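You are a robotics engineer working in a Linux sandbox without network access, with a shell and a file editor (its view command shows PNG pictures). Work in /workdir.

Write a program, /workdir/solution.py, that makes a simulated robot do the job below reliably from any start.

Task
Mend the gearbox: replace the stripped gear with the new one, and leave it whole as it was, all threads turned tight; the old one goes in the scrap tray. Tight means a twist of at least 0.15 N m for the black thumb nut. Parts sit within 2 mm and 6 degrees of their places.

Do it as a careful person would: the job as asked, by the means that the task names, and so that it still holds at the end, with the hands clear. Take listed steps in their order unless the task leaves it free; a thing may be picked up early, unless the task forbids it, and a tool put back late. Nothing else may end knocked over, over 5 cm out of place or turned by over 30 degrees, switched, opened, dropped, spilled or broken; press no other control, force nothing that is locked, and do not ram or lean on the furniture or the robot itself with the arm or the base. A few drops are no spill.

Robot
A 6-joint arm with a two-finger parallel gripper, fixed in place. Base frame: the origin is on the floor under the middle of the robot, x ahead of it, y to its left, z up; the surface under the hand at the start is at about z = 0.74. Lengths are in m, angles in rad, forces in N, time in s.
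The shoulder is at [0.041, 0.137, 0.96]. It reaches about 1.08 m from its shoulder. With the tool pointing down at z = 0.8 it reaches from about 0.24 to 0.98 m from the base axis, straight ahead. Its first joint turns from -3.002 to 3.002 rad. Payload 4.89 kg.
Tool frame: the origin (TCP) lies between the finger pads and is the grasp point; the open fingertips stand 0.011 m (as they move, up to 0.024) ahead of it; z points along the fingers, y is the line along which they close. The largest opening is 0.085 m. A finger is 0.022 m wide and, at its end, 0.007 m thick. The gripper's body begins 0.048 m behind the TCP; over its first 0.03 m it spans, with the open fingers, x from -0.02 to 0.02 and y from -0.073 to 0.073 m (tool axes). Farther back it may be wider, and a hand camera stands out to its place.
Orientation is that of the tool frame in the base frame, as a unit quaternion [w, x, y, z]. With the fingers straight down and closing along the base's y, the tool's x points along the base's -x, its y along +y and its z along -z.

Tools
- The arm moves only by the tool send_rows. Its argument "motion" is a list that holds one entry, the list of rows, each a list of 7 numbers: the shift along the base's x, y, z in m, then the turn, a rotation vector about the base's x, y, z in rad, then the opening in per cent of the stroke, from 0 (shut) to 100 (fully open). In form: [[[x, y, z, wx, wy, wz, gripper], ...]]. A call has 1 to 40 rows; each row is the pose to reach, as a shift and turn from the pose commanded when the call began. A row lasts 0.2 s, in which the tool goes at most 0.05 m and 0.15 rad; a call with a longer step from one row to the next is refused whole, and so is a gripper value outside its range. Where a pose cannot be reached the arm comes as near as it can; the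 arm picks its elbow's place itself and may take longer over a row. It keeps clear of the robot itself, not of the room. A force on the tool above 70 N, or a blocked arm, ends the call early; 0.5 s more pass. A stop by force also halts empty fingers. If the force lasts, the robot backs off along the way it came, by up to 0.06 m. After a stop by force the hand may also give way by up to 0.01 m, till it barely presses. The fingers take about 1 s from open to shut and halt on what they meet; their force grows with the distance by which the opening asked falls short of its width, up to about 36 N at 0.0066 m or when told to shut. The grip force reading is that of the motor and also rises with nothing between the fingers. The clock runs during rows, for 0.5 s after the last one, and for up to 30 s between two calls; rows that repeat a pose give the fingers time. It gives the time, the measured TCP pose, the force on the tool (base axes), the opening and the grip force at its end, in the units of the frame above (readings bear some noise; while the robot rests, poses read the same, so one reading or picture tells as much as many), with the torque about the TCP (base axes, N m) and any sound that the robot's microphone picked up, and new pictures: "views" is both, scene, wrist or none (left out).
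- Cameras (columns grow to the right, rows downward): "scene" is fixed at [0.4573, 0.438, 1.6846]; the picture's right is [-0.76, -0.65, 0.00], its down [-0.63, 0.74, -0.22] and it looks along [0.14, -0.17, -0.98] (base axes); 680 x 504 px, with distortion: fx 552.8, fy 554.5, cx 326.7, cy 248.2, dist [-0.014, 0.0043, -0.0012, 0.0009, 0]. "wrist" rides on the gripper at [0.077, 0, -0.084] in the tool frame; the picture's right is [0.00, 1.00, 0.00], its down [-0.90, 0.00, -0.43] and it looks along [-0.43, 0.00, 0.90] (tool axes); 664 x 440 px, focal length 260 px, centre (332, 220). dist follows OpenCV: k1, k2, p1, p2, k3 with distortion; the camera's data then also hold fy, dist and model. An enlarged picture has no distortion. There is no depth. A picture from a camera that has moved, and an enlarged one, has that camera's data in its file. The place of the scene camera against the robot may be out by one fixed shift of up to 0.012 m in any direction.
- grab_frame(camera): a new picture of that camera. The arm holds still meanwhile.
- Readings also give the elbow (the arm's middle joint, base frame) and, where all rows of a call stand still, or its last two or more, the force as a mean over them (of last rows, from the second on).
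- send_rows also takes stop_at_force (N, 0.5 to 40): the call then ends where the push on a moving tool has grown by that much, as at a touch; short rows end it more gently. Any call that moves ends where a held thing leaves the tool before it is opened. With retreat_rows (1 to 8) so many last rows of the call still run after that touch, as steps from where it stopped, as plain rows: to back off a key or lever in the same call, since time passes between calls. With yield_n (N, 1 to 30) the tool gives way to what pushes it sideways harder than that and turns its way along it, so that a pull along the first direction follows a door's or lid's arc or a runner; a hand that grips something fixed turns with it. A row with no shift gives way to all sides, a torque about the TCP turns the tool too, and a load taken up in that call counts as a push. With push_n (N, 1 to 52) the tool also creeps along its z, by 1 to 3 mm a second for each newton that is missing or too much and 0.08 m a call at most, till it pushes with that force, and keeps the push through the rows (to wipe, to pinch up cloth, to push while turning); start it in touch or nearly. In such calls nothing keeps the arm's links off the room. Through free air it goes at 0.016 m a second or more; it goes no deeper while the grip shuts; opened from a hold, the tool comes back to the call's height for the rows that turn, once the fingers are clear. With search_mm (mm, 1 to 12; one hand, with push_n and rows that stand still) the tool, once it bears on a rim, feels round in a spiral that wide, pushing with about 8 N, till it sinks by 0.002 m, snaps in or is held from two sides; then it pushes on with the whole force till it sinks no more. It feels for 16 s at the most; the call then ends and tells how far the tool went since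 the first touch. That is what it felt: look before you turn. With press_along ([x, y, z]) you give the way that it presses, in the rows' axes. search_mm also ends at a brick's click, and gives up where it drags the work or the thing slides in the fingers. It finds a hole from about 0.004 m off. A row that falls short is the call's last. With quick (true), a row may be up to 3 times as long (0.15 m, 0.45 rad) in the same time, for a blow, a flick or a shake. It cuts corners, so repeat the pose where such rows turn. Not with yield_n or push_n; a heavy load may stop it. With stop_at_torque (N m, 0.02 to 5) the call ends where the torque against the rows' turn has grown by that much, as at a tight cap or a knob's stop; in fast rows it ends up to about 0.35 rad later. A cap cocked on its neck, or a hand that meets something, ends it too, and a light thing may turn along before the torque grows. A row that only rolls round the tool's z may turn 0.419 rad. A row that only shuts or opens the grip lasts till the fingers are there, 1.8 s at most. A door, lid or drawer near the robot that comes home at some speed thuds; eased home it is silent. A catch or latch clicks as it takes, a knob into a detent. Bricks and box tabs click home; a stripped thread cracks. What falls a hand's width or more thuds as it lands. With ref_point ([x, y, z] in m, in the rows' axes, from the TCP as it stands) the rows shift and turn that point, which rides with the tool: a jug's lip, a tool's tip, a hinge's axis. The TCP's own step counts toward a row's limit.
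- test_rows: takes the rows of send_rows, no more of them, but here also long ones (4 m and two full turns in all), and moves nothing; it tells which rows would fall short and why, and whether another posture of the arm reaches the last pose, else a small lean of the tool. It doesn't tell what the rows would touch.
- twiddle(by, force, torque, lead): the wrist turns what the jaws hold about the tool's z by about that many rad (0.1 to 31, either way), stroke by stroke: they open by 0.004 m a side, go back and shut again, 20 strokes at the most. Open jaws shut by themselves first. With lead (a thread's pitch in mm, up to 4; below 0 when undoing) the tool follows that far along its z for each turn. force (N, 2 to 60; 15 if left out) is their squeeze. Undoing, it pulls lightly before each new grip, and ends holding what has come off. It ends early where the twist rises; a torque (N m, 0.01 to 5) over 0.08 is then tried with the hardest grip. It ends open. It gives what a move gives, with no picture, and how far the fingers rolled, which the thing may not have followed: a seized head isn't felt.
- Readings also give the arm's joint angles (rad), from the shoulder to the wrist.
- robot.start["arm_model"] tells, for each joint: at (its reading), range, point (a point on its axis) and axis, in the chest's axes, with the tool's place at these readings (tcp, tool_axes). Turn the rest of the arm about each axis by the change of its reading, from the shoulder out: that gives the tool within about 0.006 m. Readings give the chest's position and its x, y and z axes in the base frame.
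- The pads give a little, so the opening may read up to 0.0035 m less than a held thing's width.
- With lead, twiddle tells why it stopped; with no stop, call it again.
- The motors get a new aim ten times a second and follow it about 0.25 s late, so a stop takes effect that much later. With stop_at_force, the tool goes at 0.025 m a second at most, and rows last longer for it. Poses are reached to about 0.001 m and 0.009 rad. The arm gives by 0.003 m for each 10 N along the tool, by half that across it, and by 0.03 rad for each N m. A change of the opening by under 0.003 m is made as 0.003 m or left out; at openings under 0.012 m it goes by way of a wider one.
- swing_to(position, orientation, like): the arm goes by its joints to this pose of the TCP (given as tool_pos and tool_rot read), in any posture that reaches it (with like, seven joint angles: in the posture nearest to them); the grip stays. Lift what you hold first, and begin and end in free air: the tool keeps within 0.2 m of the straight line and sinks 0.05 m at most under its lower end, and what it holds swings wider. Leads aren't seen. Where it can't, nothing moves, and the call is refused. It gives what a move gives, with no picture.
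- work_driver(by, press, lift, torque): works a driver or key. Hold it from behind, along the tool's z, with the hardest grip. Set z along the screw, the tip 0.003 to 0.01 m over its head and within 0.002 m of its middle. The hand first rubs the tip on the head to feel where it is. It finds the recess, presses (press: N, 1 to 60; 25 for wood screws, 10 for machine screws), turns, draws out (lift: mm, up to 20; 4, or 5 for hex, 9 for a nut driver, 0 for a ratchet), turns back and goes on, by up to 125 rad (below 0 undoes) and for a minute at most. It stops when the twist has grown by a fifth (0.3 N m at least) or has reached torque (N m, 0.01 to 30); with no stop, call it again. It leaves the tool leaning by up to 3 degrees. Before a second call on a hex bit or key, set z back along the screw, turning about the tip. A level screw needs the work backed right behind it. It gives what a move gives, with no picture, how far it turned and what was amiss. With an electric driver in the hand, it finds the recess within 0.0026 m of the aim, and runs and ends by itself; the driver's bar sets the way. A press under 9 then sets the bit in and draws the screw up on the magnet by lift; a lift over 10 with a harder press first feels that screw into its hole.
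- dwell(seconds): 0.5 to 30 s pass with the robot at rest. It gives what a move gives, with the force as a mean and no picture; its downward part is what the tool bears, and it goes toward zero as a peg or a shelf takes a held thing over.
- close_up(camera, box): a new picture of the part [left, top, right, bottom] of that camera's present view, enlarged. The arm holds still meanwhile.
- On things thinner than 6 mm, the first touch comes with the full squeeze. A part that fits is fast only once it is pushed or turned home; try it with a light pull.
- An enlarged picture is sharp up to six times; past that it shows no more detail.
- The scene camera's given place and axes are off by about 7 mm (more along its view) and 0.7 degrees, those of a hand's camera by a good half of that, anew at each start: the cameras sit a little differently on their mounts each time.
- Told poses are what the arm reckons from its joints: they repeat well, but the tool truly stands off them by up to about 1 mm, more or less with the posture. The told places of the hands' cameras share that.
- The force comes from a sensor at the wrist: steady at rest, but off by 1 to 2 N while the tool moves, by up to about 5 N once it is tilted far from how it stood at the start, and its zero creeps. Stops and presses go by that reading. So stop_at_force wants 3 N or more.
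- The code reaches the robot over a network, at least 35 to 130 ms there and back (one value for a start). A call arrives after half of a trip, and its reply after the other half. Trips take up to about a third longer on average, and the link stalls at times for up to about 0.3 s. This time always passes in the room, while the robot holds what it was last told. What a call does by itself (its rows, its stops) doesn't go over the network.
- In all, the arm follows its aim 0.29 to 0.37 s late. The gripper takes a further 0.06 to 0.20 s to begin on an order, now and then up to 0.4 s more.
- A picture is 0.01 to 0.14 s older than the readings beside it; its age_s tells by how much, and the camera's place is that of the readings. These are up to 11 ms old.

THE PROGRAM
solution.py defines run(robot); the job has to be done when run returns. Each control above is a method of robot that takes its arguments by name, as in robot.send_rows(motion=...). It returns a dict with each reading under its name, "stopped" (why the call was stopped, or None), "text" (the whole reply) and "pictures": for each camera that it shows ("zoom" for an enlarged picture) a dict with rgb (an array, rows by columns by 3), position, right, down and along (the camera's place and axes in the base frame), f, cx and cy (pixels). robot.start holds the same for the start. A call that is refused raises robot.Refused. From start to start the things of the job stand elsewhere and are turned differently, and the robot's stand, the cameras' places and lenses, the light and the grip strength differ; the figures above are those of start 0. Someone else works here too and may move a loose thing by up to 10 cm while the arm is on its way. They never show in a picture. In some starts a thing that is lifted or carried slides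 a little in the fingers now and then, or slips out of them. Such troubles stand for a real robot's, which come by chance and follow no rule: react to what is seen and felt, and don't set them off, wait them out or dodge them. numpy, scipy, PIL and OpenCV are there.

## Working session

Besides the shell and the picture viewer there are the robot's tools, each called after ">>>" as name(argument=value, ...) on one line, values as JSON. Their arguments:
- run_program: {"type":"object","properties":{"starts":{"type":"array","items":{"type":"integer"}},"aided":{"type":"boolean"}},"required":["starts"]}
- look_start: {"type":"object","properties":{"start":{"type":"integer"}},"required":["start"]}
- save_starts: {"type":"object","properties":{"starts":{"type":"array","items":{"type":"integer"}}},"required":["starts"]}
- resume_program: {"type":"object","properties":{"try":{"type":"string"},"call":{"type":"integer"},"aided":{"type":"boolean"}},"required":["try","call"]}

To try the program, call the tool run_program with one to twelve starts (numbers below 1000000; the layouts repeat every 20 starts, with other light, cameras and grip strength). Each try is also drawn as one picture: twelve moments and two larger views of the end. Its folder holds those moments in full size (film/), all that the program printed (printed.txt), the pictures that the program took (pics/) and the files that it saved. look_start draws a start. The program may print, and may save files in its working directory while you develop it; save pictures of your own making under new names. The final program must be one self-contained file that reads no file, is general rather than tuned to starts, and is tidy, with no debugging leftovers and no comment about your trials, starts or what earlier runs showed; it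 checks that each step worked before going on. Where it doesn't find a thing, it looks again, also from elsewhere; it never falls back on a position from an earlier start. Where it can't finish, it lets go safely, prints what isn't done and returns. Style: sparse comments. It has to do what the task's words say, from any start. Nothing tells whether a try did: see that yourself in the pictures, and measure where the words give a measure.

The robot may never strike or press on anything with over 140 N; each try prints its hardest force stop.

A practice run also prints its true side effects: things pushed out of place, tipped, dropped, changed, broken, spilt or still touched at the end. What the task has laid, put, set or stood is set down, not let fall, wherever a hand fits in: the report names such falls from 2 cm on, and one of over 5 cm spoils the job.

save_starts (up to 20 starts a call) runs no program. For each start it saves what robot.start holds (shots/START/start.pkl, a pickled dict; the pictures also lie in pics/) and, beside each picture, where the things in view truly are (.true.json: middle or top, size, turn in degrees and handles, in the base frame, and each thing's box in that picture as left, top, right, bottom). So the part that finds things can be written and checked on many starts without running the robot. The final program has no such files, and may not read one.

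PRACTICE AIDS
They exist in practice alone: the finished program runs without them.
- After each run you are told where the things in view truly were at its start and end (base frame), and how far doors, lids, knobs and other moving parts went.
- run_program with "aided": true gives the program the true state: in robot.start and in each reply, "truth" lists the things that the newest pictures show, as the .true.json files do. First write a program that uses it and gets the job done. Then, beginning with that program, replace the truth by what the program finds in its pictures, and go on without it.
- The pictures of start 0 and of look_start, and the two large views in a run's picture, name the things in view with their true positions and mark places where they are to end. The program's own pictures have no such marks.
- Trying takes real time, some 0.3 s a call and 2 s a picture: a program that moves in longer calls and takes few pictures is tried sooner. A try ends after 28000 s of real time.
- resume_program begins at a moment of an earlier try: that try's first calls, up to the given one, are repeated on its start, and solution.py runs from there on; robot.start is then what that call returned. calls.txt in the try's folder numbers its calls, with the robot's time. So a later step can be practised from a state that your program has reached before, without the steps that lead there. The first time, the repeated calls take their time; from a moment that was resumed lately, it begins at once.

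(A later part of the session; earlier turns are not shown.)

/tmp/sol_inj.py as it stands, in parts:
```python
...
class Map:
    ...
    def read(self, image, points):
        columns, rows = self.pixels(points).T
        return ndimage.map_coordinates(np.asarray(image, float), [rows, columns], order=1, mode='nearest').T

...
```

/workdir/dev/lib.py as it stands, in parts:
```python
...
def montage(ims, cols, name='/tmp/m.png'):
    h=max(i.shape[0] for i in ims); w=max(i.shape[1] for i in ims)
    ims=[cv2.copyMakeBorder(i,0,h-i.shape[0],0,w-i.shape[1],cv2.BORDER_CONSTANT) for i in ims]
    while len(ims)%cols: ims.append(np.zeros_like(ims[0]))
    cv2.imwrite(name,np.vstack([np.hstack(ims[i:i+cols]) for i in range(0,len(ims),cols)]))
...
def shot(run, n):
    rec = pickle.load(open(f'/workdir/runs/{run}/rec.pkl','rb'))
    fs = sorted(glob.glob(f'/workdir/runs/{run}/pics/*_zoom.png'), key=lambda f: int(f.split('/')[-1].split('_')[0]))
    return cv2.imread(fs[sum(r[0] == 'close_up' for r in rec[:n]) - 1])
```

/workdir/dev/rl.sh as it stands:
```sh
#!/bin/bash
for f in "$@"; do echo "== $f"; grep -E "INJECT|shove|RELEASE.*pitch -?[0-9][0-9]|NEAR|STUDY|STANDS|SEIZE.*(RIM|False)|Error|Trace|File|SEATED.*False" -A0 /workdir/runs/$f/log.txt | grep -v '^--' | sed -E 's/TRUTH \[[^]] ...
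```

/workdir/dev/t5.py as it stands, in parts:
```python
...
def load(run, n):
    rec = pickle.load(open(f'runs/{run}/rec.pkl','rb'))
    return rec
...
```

```bash
cd /workdir; sed -n '/>> lift/,$p' runs/024_start72/log.txt | cut -c1-250
```

```text
[55 109s] >> lift nut at the drum end
[56 111s]   rows 5 [0.0, 0.0, 21.3] 0.0 0 {'stop_at_force': 12} -> [0.618, 0.2107, 0.8846] [-0.4, 0.6, 0.8] 0.0 0.0244 -2.798  
[56 111s] >> park nut at the drum end
[57 114s]   rows 11 [-109.6, -59.4, -0.0] -1.36 0 {} -> [0.5079, 0.1516, 0.8845] [-0.5, -0.3, 0.4] 0.0 0.0235 -1.538  
[58 114s]   close_up {'camera': 'wrist', 'box': [254, 207, 407, 308]}
[58 114s] RECOG nut at the drum end held 0.16 moved [-3.0, 0.3, 1.6, -0.1, -0.6, -0.0] tilt 7 yaw -89.8 TRUTH [0.507, 0.151, 0.903] yaw -90.0 tilt 2 err [1.1, 3.6, -36.4]
[58 114s] RECOG nut at the drum end held 0.1 moved [-4.7, 0.4, -12.6, -0.1, 346.2, 2.3] tilt 349 yaw -89.8 TRUTH [0.507, 0.151, 0.903] yaw -90.0 tilt 2 err [1.1, 3.0, -51.0]
[59 115s]   rows 1 [0.2, -0.1, 0.0] 0.0 0 {} -> [0.5084, 0.151, 0.8843] [-0.1, 0.9, -0.7] 0.0 0.0235 -1.543  
[60 120s]   rows 20 [0.0, 0.1, -96.4] -0.0 0 {'stop_at_force': 7} -> [0.5083, 0.1515, 0.7879] [-1.0, 0.4, -0.7] 0.0 0.0235 -1.536  
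[61 122s]   rows 9 [0.0, -0.0, -18.0] -0.0 0 {'stop_at_force': 4} -> [0.508, 0.1513, 0.7708] [-0.8, -0.6, 1.1] 0.01 0.0235 -1.538 stopped in row 9: the force on the tool changed by as much as was asked; the commanded pose now lies on the ro 
[61 122s] LOWER height -5.2 off [-0.4 -0.1] yaw 3
[62 125s]   rows 10 [0.0, 0.0, 113.7] 0.0 0 {} -> [0.5079, 0.1516, 0.8846] [-1.4, 0.7, -0.6] -0.01 0.0235 -1.539  
[63 126s]   rows 3 [0.2, -60.1, -0.0] -0.0 0 {} -> [0.5086, 0.091, 0.8847] [-1.6, 1.0, -1.4] 0.01 0.0235 -1.663  
[64 126s]   close_up {'camera': 'wrist', 'box': [254, 207, 407, 308]}
[64 126s] RECOG nut at the drum end held 0.14 moved [-2.8, 0.2, 2.1, -0.1, 10.5, -0.0] tilt 7 yaw -90.2 TRUTH [0.508, 0.091, 0.903] yaw -90.0 tilt 1 err [0.8, 2.6, -35.7]
[64 126s] RECOG nut at the drum end held 0.21 moved [-11.5, 0.6, -8.7, -0.1, 352.2, -0.6] tilt 349 yaw -90.2 TRUTH [0.508, 0.091, 0.903] yaw -90.0 tilt 1 err [1.3, 9.0, -47.0]
[65 128s]   rows 1 [-0.1, 0.1, -0.1] -0.0 0 {} -> [0.5086, 0.0912, 0.8847] [-1.1, 0.8, -0.9] 0.01 0.0235 -1.663  
[66 132s]   rows 20 [-0.1, 0.1, -96.6] -0.0 0 {'stop_at_force': 7} -> [0.5081, 0.0915, 0.788] [0.0, 0.6, -0.3] 0.0 0.0232 -1.663  
[67 135s]   rows 10 [0.1, -0.0, -18.0] -0.0 0 {'stop_at_force': 4} -> [0.5084, 0.0917, 0.7708] [0.6, 0.7, 0.3] -0.01 0.0232 -1.662 stopped in row 10: the force on the tool changed by as much as was asked; the commanded pose now lies on the r 
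[67 135s] LOWER height -5.2 off [-0.   0.3] yaw 0
[68 138s]   rows 10 [0.0, 0.0, 113.7] 0.0 0 {} -> [0.508, 0.0915, 0.8844] [-1.3, 0.1, -0.9] -0.01 0.0232 -1.667  
[69 139s]   rows 4 [60.1, 58.0, 0.0] 0.0 0 {} -> [0.5684, 0.1498, 0.8837] [-0.5, -0.2, -0.7] 0.01 0.0232 -1.548  
[70 139s]   close_up {'camera': 'wrist', 'box': [255, 207, 407, 308]}
[70 139s] RECOG nut at the drum end held 0.11 moved [-3.7, 0.2, -1.6, -0.1, 2.6, -0.0] tilt 6 yaw -89.7 TRUTH [0.568, 0.149, 0.902] yaw -90.0 tilt 2 err [0.6, 4.6, -39.4]
[70 139s] RECOG nut at the drum end held 0.16 moved [-0.5, 0.0, -2.1, -0.0, 359.4, -0.1] tilt 363 yaw -89.7 TRUTH [0.568, 0.149, 0.902] yaw -90.0 tilt 2 err [0.5, -1.1, -40.3]
[71 141s]   rows 1 [0.0, -0.1, 0.2] 0.0 0 {} -> [0.5684, 0.1494, 0.885] [-0.7, -1.1, -0.8] 0.01 0.0232 -1.548  
[72 145s]   rows 20 [0.0, 0.0, -96.7] 0.0 0 {'stop_at_force': 7} -> [0.5689, 0.1496, 0.7876] [0.5, 0.9, -0.8] 0.01 0.0232 -1.548  
[73 148s]   rows 9 [-0.1, -0.1, -17.9] 0.0 0 {'stop_at_force': 4} -> [0.5682, 0.1492, 0.7707] [-0.8, 0.3, 0.9] 0.0 0.0232 -1.548 stopped in row 9: the force on the tool changed by as much as was asked; the commanded pose now lies on the ro 
[73 148s] LOWER height -5.3 off [-0.2 -0.2] yaw 0
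[74 151s]   rows 10 [0.0, 0.0, 113.8] 0.0 0 {} -> [0.5681, 0.1496, 0.8847] [0.0, 0.3, -0.8] -0.01 0.0232 -1.548  
[75 152s]   rows 4 [-29.9, -110.1, -0.1] -0.0 0 {} -> [0.5382, 0.0389, 0.8847] [-0.5, 1.0, -0.8] 0.01 0.0232 -1.768  
[76 152s]   close_up {'camera': 'wrist', 'box': [254, 207, 407, 308]}
[76 152s] RECOG nut at the drum end held 0.16 moved [-4.5, 0.0, -2.7, -0.0, -5.8, 0.0] tilt 11 yaw -90.2 TRUTH [0.538, 0.038, 0.903] yaw -90.0 tilt 2 err [0.2, 5.3, -40.5]
[76 152s] RECOG nut at the drum end held 0.15 moved [11.6, -0.1, -6.0, 0.0, -342.3, 0.1] tilt 347 yaw -90.2 TRUTH [0.538, 0.038, 0.903] yaw -90.0 tilt 2 err [0.1, -8.4, -44.2]
[77 154s]   rows 1 [0.1, 0.2, -0.1] -0.0 0 {} -> [0.5382, 0.0391, 0.8847] [-0.6, 1.1, -1.0] 0.0 0.0232 -1.768  
[78 158s]   rows 20 [0.1, 0.1, -96.6] -0.0 0 {'stop_at_force': 7} -> [0.5388, 0.0396, 0.7882] [-0.7, 1.1, -0.7] 0.0 0.0232 -1.768  
[79 161s]   rows 10 [-0.1, -0.1, -18.1] -0.0 0 {'stop_at_force': 4} -> [0.5385, 0.0396, 0.7708] [-0.1, 0.2, -0.4] 0.01 0.0232 -1.768 stopped in row 10: the force on the tool changed by as much as was asked; the commanded pose now lies on the r 
[79 161s] LOWER height -5.2 off [0.1 0.2] yaw 0
[80 164s]   rows 10 [0.0, 0.0, 113.7] 0.0 0 {} -> [0.5379, 0.0396, 0.8842] [-1.1, 0.6, -0.9] -0.01 0.0232 -1.772  
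[80 164s] >> withdraw
[80 164s] >> park nut at the drum end
[81 166s]   rows 4 [-29.9, 111.9, 0.1] 0.0 0 {} -> [0.5082, 0.1515, 0.8848] [-0.1, 0.9, -1.2] 0.01 0.0232 -1.539  
[82 166s]   close_up {'camera': 'wrist', 'box': [255, 207, 407, 308]}
[82 166s] RECOG nut at the drum end held 0.16 moved [-4.3, 0.0, -2.3, -0.0, -3.2, -0.0] tilt 4 yaw -89.7 TRUTH [0.507, 0.151, 0.903] yaw -90.0 tilt 2 err [1.2, 4.8, -40.0]
[82 166s] RECOG nut at the drum end held 0.17 moved [-4.5, 0.1, -10.3, 0.0, 344.8, 0.4] tilt 344 yaw -89.7 TRUTH [0.507, 0.151, 0.903] yaw -90.0 tilt 2 err [1.2, 2.7, -48.4]
[83 167s]   rows 1 [0.1, -0.0, -0.1] 0.0 0 {} -> [0.5083, 0.1512, 0.8848] [-0.1, 1.3, -1.3] 0.01 0.0232 -1.539  
[84 171s]   rows 20 [0.0, 0.1, -96.6] 0.0 0 {'stop_at_force': 7} -> [0.5086, 0.1514, 0.7882] [-0.5, 1.0, -0.1] 0.02 0.0232 -1.538  
[85 174s]   rows 10 [-0.1, 0.0, -18.1] -0.0 0 {'stop_at_force': 4} -> [0.5089, 0.1516, 0.7708] [-0.9, 1.1, 0.5] 0.0 0.0227 -1.538 stopped in row 10: the force on the tool changed by as much as was asked; the commanded pose now lies on the r 
[85 174s] LOWER height -5.2 off [0.5 0.2] yaw -0
[86 177s]   rows 10 [0.0, 0.0, 113.7] 0.0 0 {} -> [0.5082, 0.1515, 0.8845] [-0.4, 0.8, -0.2] -0.01 0.0227 -1.538  
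[87 178s]   rows 3 [0.1, -60.0, 0.0] -0.0 0 {} -> [0.5084, 0.0914, 0.8844] [-0.6, 1.1, -0.5] 0.0 0.0227 -1.672  
[88 178s]   close_up {'camera': 'wrist', 'box': [255, 207, 407, 308]}
[88 178s] RECOG nut at the drum end held 0.16 moved [-3.9, 0.1, -1.7, -0.1, -0.9, -0.0] tilt 4 yaw -89.7 TRUTH [0.508, 0.091, 0.903] yaw -90.0 tilt 2 err [0.4, 4.3, -39.8]
[88 178s] RECOG nut at the drum end held 0.2 moved [14.2, 0.2, -0.3, -0.0, -285.5, -0.7] tilt 287 yaw -89.7 TRUTH [0.508, 0.091, 0.903] yaw -90.0 tilt 2 err [0.6, -11.9, -38.6]
[89 180s]   rows 1 [0.0, 0.0, 0.0] 0.0 0 {} -> [0.5082, 0.0915, 0.8844] [0.8, 1.2, -0.3] -0.01 0.0227 -1.676  
[90 184s]   rows 20 [0.1, -0.0, -96.5] 0.0 0 {'stop_at_force': 7} -> [0.509, 0.0912, 0.7879] [-0.7, 0.0, 0.2] 0.0 0.0227 -1.676  
[91 187s]   rows 9 [-0.2, 0.1, -18.0] 0.0 0 {'stop_at_force': 4} -> [0.509, 0.0914, 0.7712] [-0.7, 0.1, 0.1] 0.01 0.0227 -1.672 stopped in row 9: the force on the tool changed by as much as was asked; the commanded pose now lies on the ro 
[91 187s] LOWER height -4.8 off [ 0.6 -0. ] yaw -0
[92 189s]   rows 1 [0.0, 0.0, 0.0] 0.0 42 {} -> [0.509, 0.0917, 0.7721] [1.0, -0.1, 4.6] 0.02 0.0361 -1.672  
[92 189s] RELEASE yaw 0 pitch 0 roll -0 at [209, -109, 23]
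[93 192s]   rows 10 [0.0, 0.0, 113.3] 0.0 42 {} -> [0.5083, 0.0919, 0.8843] [-1.3, 0.1, 0.0] -0.01 0.0361 -1.672  
[94 193s]   rows 1 [0.0, 0.0, 0.0] 0.0 42 {} -> [0.5084, 0.0919, 0.8843] [-0.8, 0.3, -0.5] -0.01 0.0361 -1.672  
[95 195s]   rows 9 [116.0, 215.9, 145.1] -1.58 100 {'quick': True} -> [0.6243, 0.3082, 1.0291] [-0.8, 0.7, -0.4] 0.0 0.0851 0.291  
[96 195s]   close_up {'camera': 'wrist', 'box': [0, 0, 664, 440]}
```

```bash
cd /workdir && dev/rl.sh 024_start45 024_start67 024_start69 | cut -c1-135
```

```text
== 024_start45
[56 111s] INJECT nut taking off 0.59
[66 125s] NEAR nut 1.70 tilt 2 guess off 46 T tilt 0 err [0.1, 0.6, 1.2]
[74 140s] NEAR nut 1.83 tilt 2 guess off 0 T tilt 0 err [0.1, 0.3, 0.5]
[76 143s] STUDY nut at [130, -69, 1] tilt 2
[76 143s] STANDS True
[82 159s] INJECT nut fitting 0.81
[92 174s] NEAR nut 1.82 tilt 2 guess off 11 T tilt 0 err [0.2, -0.2, 0.8]
[94 177s] STUDY nut at [145, -101, 1] tilt 2
[94 177s] STANDS True
[143 284s] INJECT nut taking off 0.4
[153 299s] NEAR nut 0.05 tilt 113 guess off 15 T tilt 180 err [-95.5, -51.4, 114.4]
[163 313s] NEAR nut 1.92 tilt 179 guess off 1 T tilt 180 err [-0.2, -0.2, -0.4]
[165 317s] STUDY nut at [-202, -26, 18] tilt 179
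[165 317s] STANDS False
[165 317s] >> shove nut
[176 338s] NEAR nut 1.91 tilt 179 guess off 0 T tilt 180 err [-0.1, -0.1, -0.2]
[178 342s] STUDY nut at [-202, -26, 18] tilt 179
[178 342s] STANDS False
[181 352s] SEIZE nut RIM False yaw 54 pitch 59 roll 0 at [-210, -36, 26] width 0.0384
[191 366s] NEAR nut 1.91 tilt 178 guess off 0 T tilt 180 err [0.1, 0.3, -0.4]
[193 370s] STUDY nut at [-203, -26, 18] tilt 178
[193 370s] STANDS False
[193 370s] >> shove nut
[204 389s] NEAR nut 1.90 tilt 179 guess off 0 T tilt 180 err [0.1, 0.2, -0.3]
[206 393s] STUDY nut at [-203, -26, 18] tilt 179
[206 393s] STANDS False
[209 403s] SEIZE nut RIM False yaw 61 pitch 65 roll -1 at [-210, -40, 25] width 0.0384
[219 416s] NEAR nut 1.92 tilt 178 guess off 0 T tilt 180 err [0.1, 0.2, -0.2]
[221 420s] STUDY nut at [-203, -26, 18] tilt 178
[221 420s] STANDS False
[221 420s] >> shove nut
[232 441s] NEAR nut 1.92 tilt 178 guess off 0 T tilt 180 err [0.0, 0.3, -0.1]
[234 444s] STUDY nut at [-203, -26, 18] tilt 178
[234 444s] STANDS False
[236 452s] SEIZE nut RIM False yaw -157 pitch 2 roll -0 at [-202, -26, 29] width 0.0384
[245 465s] NEAR nut 1.91 tilt 179 guess off 1 T tilt 180 err [0.3, -0.4, -0.3]
[247 469s] STUDY nut at [-203, -25, 18] tilt 179
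[247 469s] STANDS False
[247 469s] >> shove nut
[258 489s] NEAR nut 1.91 tilt 178 guess off 0 T tilt 180 err [0.5, -0.3, -0.2]
[260 493s] STUDY nut at [-203, -25, 18] tilt 178
[260 493s] STANDS False
[262 501s] SEIZE nut RIM False yaw 19 pitch -2 roll 0 at [-203, -25, 29] width 0.0389
[271 513s] NEAR nut 1.92 tilt 178 guess off 0 T tilt 180 err [0.6, -0.1, -0.2]
[273 516s] STUDY nut at [-203, -25, 18] tilt 178
[273 516s] STANDS False
[273 516s] >> shove nut
[284 538s] NEAR nut 1.93 tilt 179 guess off 0 T tilt 180 err [-0.1, -0.1, -0.5]
[286 542s] STUDY nut at [-203, -25, 17] tilt 179
[286 542s] STANDS False
[288 550s] SEIZE nut RIM False yaw 46 pitch -1 roll -0 at [-203, -25, 28] width 0.0391
[297 563s] NEAR nut 1.90 tilt 178 guess off 0 T tilt 180 err [0.2, 0.1, -0.3]
[299 566s] STUDY nut at [-204, -25, 18] tilt 178
[299 566s] STANDS False
[299 566s] >> shove nut
[310 587s] NEAR nut 1.91 tilt 178 guess off 0 T tilt 180 err [0.2, 0.1, -0.2]
[312 591s] STUDY nut at [-204, -25, 18] tilt 178
[312 591s] STANDS False
[314 599s] SEIZE nut RIM False yaw -131 pitch 2 roll 1 at [-203, -24, 29] width 0.0384
== 024_start67
[56 116s] INJECT nut taking off 0.38
[66 131s] NEAR nut 1.94 tilt 180 guess off 33 T tilt 180 err [0.9, 0.1, 0.6]
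[74 143s] NEAR nut 1.95 tilt 179 guess off 0 T tilt 180 err [0.7, -0.1, 0.7]
[76 146s] STUDY nut at [183, -119, 15] tilt 179
[76 146s] STANDS False
[81 163s] SEIZE nut RIM True yaw -97 pitch 60 roll 1 at [185, -104, 24] width 0.0239
[87 180s] RELEASE yaw 180 pitch -50 roll 0 at [170, 105, 24]
[97 195s] NEAR nut 1.86 tilt 1 guess off 17 T tilt 0 err [0.3, 0.7, 0.9]
[99 199s] STUDY nut at [175, 106, 1] tilt 1
[99 199s] STANDS True
[105 215s] INJECT nut fitting 0.46
[115 229s] NEAR nut 0.06 tilt 118 guess off 15 T tilt 0 err [-85.0, 34.1, 125.1]
[125 244s] NEAR nut 1.83 tilt 6 guess off 3 T tilt 0 err [0.0, 0.5, 0.4]
[127 248s] STUDY nut at [172, -15, 1] tilt 6
[127 248s] STANDS False
[127 248s] >> shove nut
[138 268s] NEAR nut 1.84 tilt 3 guess off 2 T tilt 0 err [0.5, 0.9, 0.8]
[140 272s] STUDY nut at [172, -14, 1] tilt 3
[140 272s] STANDS False
[145 288s] SEIZE nut RIM True yaw -3 pitch 15 roll 0 at [162, -13, 27] width 0.0235
[151 306s] RELEASE yaw 180 pitch 15 roll -0 at [202, 85, 27]
[161 320s] NEAR nut 1.86 tilt 2 guess off 1 T tilt 0 err [0.5, 1.3, 1.4]
[163 324s] STUDY nut at [192, 85, 2] tilt 2
[163 324s] STANDS True
[212 436s] INJECT nut taking off 0.48
[222 451s] NEAR nut 0.21 tilt 118 guess off 10 T tilt 180 err [167.4, -98.1, 123.8]
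[234 467s] NEAR nut 0.40 tilt 71 guess off 19 T tilt 0 err [103.5, 65.4, -11.7]
[250 494s] NEAR nut 1.23 tilt 178 guess off 34 T tilt 180 err [-0.6, 0.6, -0.2]
[258 509s] NEAR nut 1.00 tilt 179 guess off 0 T tilt 180 err [-0.6, 0.7, -0.1]
[268 529s] NEAR nut 0.38 tilt 111 guess off 17 T tilt 0 err [104.9, 229.5, -2.0]
[270 538s] STUDY nut at [-252, -262, 5] tilt 178
[270 538s] STANDS False
[270 538s] >> shove nut
Traceback (most recent call last):
  File "solution.py", line 1615, in run
  File "solution.py", line 1551, in run
  File "solution.py", line 1596, in g
  File "solution.py", line 1365, in take_off
  File "solution.py", line 1198, in move
  File "solution.py", line 1596, in g
  File "solution.py", line 1096, in pick
  File "solution.py", line 1352, in recover
    self.shove(part)
  File "solution.py", line 1596, in g
  File "solution.py", line 1309, in shove
ValueError: min() iterable argument is empty
== 024_start69
[116 242s] INJECT top bar taking off 0.65
[126 258s] NEAR top bar 1.48 tilt 22 guess off 33 T tilt 23 err [0.4, -0.2, -0.2]
[134 277s] NEAR top bar 1.58 tilt 22 guess off 0 T tilt 23 err [0.8, -0.2, -0.2]
[136 288s] STUDY top bar at [2, -58, 5] tilt 22
[136 288s] STANDS False
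[136 288s] >> shove top bar
[149 314s] NEAR top bar 1.82 tilt 2 guess off 3 T tilt 0 err [-0.2, -0.3, 1.3]
[151 318s] STUDY top bar at [28, -55, 1] tilt 2
[151 318s] STANDS False
[155 333s] SEIZE top bar RIM True yaw 0 pitch 0 roll -0 at [124, -55, 25] width 0.0241
[168 362s] NEAR top bar 1.79 tilt 0 guess off 0 T tilt 0 err [0.7, 0.2, 0.8]
[170 367s] STUDY top bar at [139, 91, 0] tilt 0
[170 367s] STANDS True
[193 414s] INJECT red gear taking off 0.41
[203 428s] NEAR red gear 1.98 tilt 21 guess off 61 T tilt 22 err [-0.5, 0.2, 0.4]
[211 442s] NEAR red gear 2.03 tilt 21 guess off 0 T tilt 22 err [-0.3, 0.4, 0.2]
[213 447s] STUDY red gear at [47, 47, 10] tilt 21
[213 447s] STANDS False
[218 463s] SEIZE red gear RIM True yaw 67 pitch -9 roll 8 at [48, 55, 28] width 0.0553
[224 482s] RELEASE yaw 179 pitch 10 roll -0 at [219, 109, 22]
[234 496s] NEAR red gear 2.08 tilt 0 guess off 1 T tilt 0 err [0.3, -0.3, -0.3]
[236 501s] STUDY red gear at [221, 109, 0] tilt 0
[236 501s] STANDS True
[276 578s] INJECT stripped gear taking off 0.41
[286 592s] NEAR stripped gear -0.37 tilt 106 guess off 31 T tilt 0 err [-53.8, 125.9, -5.3]
[296 608s] NEAR stripped gear 1.89 tilt 1 guess off 3 T tilt 0 err [-0.5, 1.9, -0.6]
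[298 613s] STUDY stripped gear at [-145, -16, 0] tilt 1
[298 613s] STANDS True
[304 628s] INJECT stripped gear fitting 0.68
[314 646s] NEAR stripped gear 1.85 tilt 0 guess off 56 T tilt 0 err [-0.3, -1.1, -0.6]
[322 665s] NEAR stripped gear 1.90 tilt 1 guess off 0 T tilt 0 err [-0.3, -1.1, -0.5]
[324 670s] STUDY stripped gear at [-248, 11, 4] tilt 1
[324 670s] STANDS True
[425 856s] INJECT nut fitting 0.67
[435 872s] NEAR nut 0.10 tilt 103 guess off 36 T tilt 0 err [-38.1, 137.3, 5.0]
[445 887s] NEAR nut 1.79 tilt 2 guess off 0 T tilt 0 err [-0.1, 0.3, 1.0]
[447 890s] STUDY nut at [132, -99, 1] tilt 2
[447 890s] STANDS True
```

```bash
cd /workdir && for r in 024_start70 024_start71 018_start60 018_start62; do dev/rl.sh $r | grep -E "==|stripped" | grep -vE "NEAR" | cut -c1-135; done; grep -h "left the tool" runs/024_start70/log.txt | cut -c1-120; cat > /tmp/v.py <<'EOF'
exec(open('/workdir/dev/lib.py').read())
montage([shot('024_start72', 58), shot('024_start72', 96), shot('024_start45', 157), shot('024_start45', 161), shot('024_start67', 252), shot('024_start67', 121)], 2)
EOF
python3 /tmp/v.py
```

```text
== 024_start70
[377 722s] INJECT stripped gear taking off 0.38
[399 755s] STUDY stripped gear at [-168, -98, 17] tilt 173
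[402 762s] SEIZE stripped gear RIM False yaw 76 pitch 60 roll 6 at [-174, -109, 25] width 0.0691
[414 781s] STUDY stripped gear at [-168, -97, 17] tilt 173
[419 799s] SEIZE stripped gear RIM True yaw 179 pitch 57 roll -7 at [-156, -95, 26] width 0.0524
[442 835s] STUDY stripped gear at [11, -69, 10] tilt 22
[446 850s] SEIZE stripped gear RIM True yaw 87 pitch -2 roll 2 at [11, -63, 26] width 0.0548
[463 887s] STUDY stripped gear at [195, 106, -1] tilt 0
[469 902s] INJECT stripped gear fitting 0.6
[491 935s] STUDY stripped gear at [-42, 38, 11] tilt 0
== 024_start71
[375 696s] INJECT stripped gear taking off 0.07
[425 792s] STUDY stripped gear at [-26, 0, 42] tilt 0
== 018_start60
== 018_start62
[619 1202s] INJECT stripped gear taking off 0.45
[673 1312s] STUDY stripped gear at [-82, -6, 58] tilt 79
[678 1324s] SEIZE stripped gear RIM True yaw 4 pitch -29 roll -7 at [-72, -7, 71] width 0.0523
[701 1359s] STUDY stripped gear at [157, 50, -1] tilt 0
[421 804s]   rows 11 [200.3, -373.7, 0.1] 0.02 0 {} -> [0.7064, 0.3056, 0.8959] [1.0, -0.5, -0.7] 0.0 0.0259 1.822 stopp
```

View /tmp/m.png

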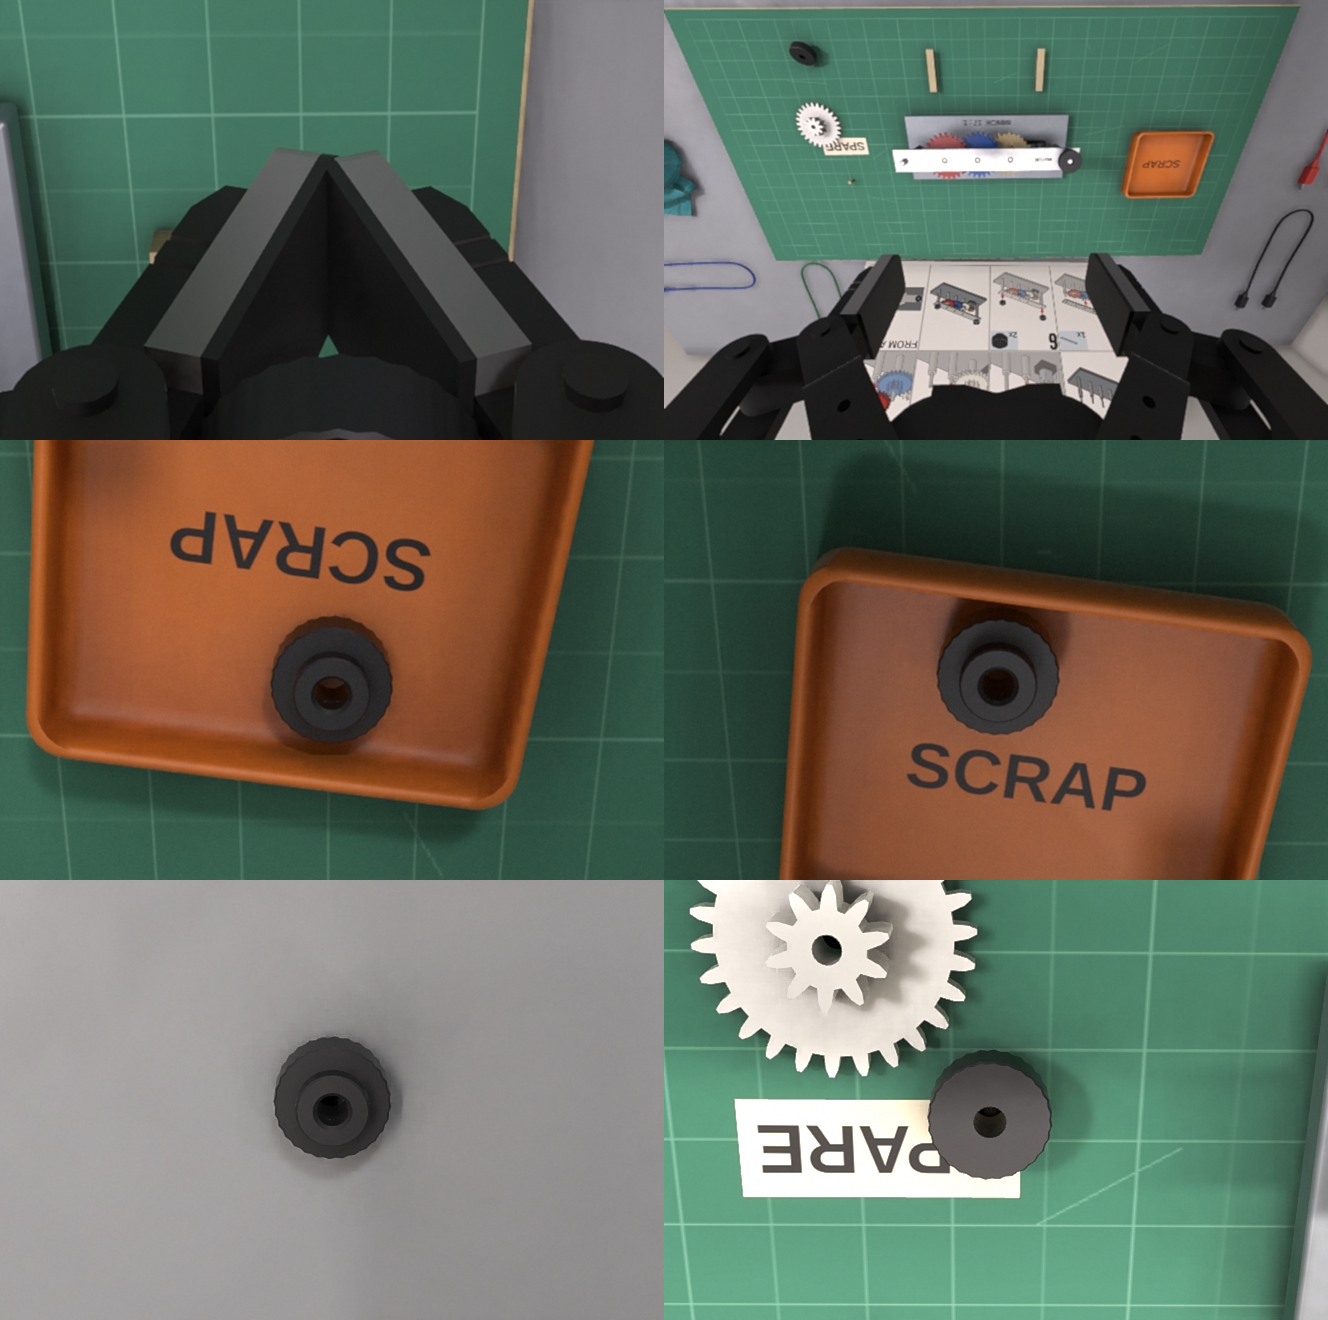

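```bash
cd /workdir && cat > dev/slips.py <<'EOF'
import pickle, glob, numpy as np, sys
tot = {}
for f in sorted(glob.glob('/workdir/runs/*/rec.pkl')):
    run = f.split('/')[-2]
    if len(sys.argv) > 1 and run < sys.argv[1]: continue
    try: rec = pickle.load(open(f, 'rb'))
    except Exception: continue
    held = None; prev = None; lifts = 0; ev = []
    for i, (name, kw, o) in enumerate(rec):
        if name != 'send_rows': continue
        m = kw['motion'][0]; p = np.array(o['tool_pos'])
        if held is not None:
            held['d'] += np.linalg.norm(p - prev)
            if held['d'] > 0.02 and not held.get('c'): held['c'] = 1; lifts += 1
            if any(r[6] > 0 for r in m): held = None
            elif o['grip_width'] < held['w'] - 0.0007:
                ev.append(f"call {i + 1} w {held['w']}->{o['grip_width']} path {held['d']:.3f} t {o['t'] - held['t']:.0f} z {p[2] - 0.749:.3f} dz {m[-1][2]:.2f}")
                held = None
        elif m[-1][6] == 0 and o['grip_width'] > 0.015 and len(m) == 1: held = dict(w=o['grip_width'], d=0, t=o['t'])
        prev = p
    print(run, 'lifts', lifts, *ev, sep='\n    ' if ev else ' ')
EOF
python3 dev/slips.py 011
```

```text
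013_start0
    lifts
    12
    call 397 w 0.0245->0.0236 path 0.000 t 3 z 0.104 dz 0.00
013_start3
    lifts
    12
    call 310 w 0.0248->0.0239 path 0.001 t 10 z 0.104 dz 0.00
    call 377 w 0.0248->0.0239 path 0.001 t 3 z 0.104 dz -0.00
    call 393 w 0.0244->0.0237 path 0.001 t 14 z 0.104 dz -0.00
    call 408 w 0.0248->0.0239 path 0.001 t 14 z 0.104 dz 0.00
013_start8 lifts 6
013_start9
    lifts
    12
    call 313 w 0.0244->0.0237 path 0.001 t 14 z 0.104 dz -0.00
    call 328 w 0.0248->0.0239 path 0.000 t 13 z 0.105 dz 0.00
014_start11
    lifts
    12
    call 297 w 0.0248->0.0236 path 0.001 t 3 z 0.103 dz -0.00
    call 321 w 0.0248->0.0239 path 0.002 t 24 z 0.103 dz 0.00
014_start12 lifts 11
014_start13
    lifts
    12
    call 326 w 0.0248->0.0239 path 0.002 t 20 z 0.104 dz 0.00
    call 379 w 0.0248->0.0237 path 0.001 t 3 z 0.104 dz -0.00
    call 385 w 0.0244->0.0237 path 0.000 t 4 z 0.105 dz 0.00
014_start14
    lifts
    12
    call 137 w 0.0552->0.0161 path 0.186 t 7 z 0.116 dz -0.10
    call 309 w 0.0244->0.0236 path 0.001 t 3 z 0.104 dz -0.00
    call 325 w 0.0248->0.024 path 0.001 t 15 z 0.105 dz 0.00
014_start15 lifts 12
014_start16
    lifts
    13
    call 57 w 0.0241->0.0 path 0.114 t 9 z 0.135 dz 0.00
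    call 322 w 0.0248->0.0234 path 0.001 t 13 z 0.104 dz 0.00
014_start2
    lifts
    12
    call 361 w 0.0248->0.0236 path 0.001 t 3 z 0.104 dz -0.00
014_start4
    lifts
    11
    call 223 w 0.0551->0.04 path 0.228 t 7 z 0.135 dz -0.00
    call 281 w 0.0551->0.0135 path 0.392 t 23 z 0.105 dz -0.03
014_start5 lifts 11
014_start6 lifts 12
014_start7
    lifts
    12
    call 312 w 0.0248->0.024 path 0.001 t 14 z 0.105 dz 0.00
    call 378 w 0.0244->0.0236 path 0.001 t 11 z 0.104 dz 0.00
014_start8
    lifts
    12
    call 359 w 0.0248->0.0236 path 0.001 t 4 z 0.103 dz -0.00
    call 374 w 0.0248->0.024 path 0.002 t 14 z 0.103 dz 0.00
015_start21
    lifts
    4
    call 126 w 0.0241->0.0 path 0.043 t 3 z 0.135 dz 0.04
015_start22 lifts 7
015_start23 lifts 7
015_start24 lifts 7
015_start26 lifts 7
015_start29 lifts 6
015_start31 lifts 6
015_start37 lifts 7
016_start2 lifts 0
018_start60
    lifts
    32
    call 918 w 0.0244->0.0236 path 0.001 t 26 z 0.104 dz 0.00
    call 969 w 0.0244->0.0236 path 0.001 t 3 z 0.102 dz -0.00
    call 986 w 0.0248->0.024 path 0.002 t 18 z 0.103 dz 0.00
018_start61 lifts 4
018_start62
    lifts
    33
    call 60 w 0.0247->0.0 path 0.217 t 14 z 0.067 dz -0.10
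    call 163 w 0.0245->0.0 path 0.091 t 4 z 0.115 dz 0.12
    call 378 w 0.0547->0.0067 path 0.114 t 7 z 0.135 dz -0.00
    call 575 w 0.0547->0.0192 path 0.218 t 15 z 0.033 dz -0.10
    call 681 w 0.0523->0.0269 path 0.335 t 9 z 0.139 dz 0.00
    call 933 w 0.0247->0.0235 path 0.001 t 4 z 0.104 dz -0.00
    call 948 w 0.0247->0.0235 path 0.002 t 15 z 0.104 dz 0.00
    call 1020 w 0.0247->0.0235 path 0.002 t 19 z 0.104 dz 0.00
019_start63 lifts 3
019_start64 lifts 3
019_start66 lifts 3
020_start63
    lifts
    19
    call 156 w 0.0241->0.0 path 0.225 t 7 z 0.135 dz -0.00
020_start64 lifts 21
020_start65 lifts 16
020_start66 lifts 18
020_start67
    lifts
    39
    call 174 w 0.0239->0.0 path 0.079 t 4 z 0.103 dz 0.11
    call 447 w 0.0239->0.0 path 0.081 t 4 z 0.106 dz 0.11
    call 553 w 0.0239->0.0 path 0.273 t 18 z 0.276 dz 0.00
    call 623 w 0.0239->0.0 path 0.032 t 2 z 0.053 dz 0.13
    call 785 w 0.0239->0.0 path 0.030 t 2 z 0.054 dz 0.11
    call 900 w 0.0239->0.0 path 0.282 t 7 z 0.135 dz -0.00
020_start68
    lifts
    21
    call 476 w 0.024->0.0 path 0.233 t 13 z 0.093 dz -0.10
024_start45 lifts 4
024_start67
    lifts
    6
    call 145 w 0.0244->0.0235 path 0.121 t 6 z 0.148 dz 0.12
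024_start69
    lifts
    19
    call 491 w 0.0248->0.0234 path 0.002 t 3 z 0.104 dz -0.00
024_start70
    lifts
    27
    call 84 w 0.0243->0.0235 path 0.108 t 5 z 0.134 dz 0.11
    call 421 w 0.0524->0.0259 path 0.404 t 10 z 0.147 dz 0.00
    call 688 w 0.0248->0.024 path 0.002 t 17 z 0.103 dz 0.00
024_start71
    lifts
    24
    call 713 w 0.0248->0.024 path 0.003 t 18 z 0.103 dz 0.00
    call 766 w 0.0244->0.0236 path 0.001 t 4 z 0.103 dz -0.00
    call 781 w 0.0248->0.024 path 0.000 t 13 z 0.104 dz 0.00
024_start72
    lifts
    3
    call 57 w 0.0244->0.0235 path 0.150 t 10 z 0.135 dz -0.00
    call 85 w 0.0235->0.0227 path 1.402 t 59 z 0.022 dz -0.02
```

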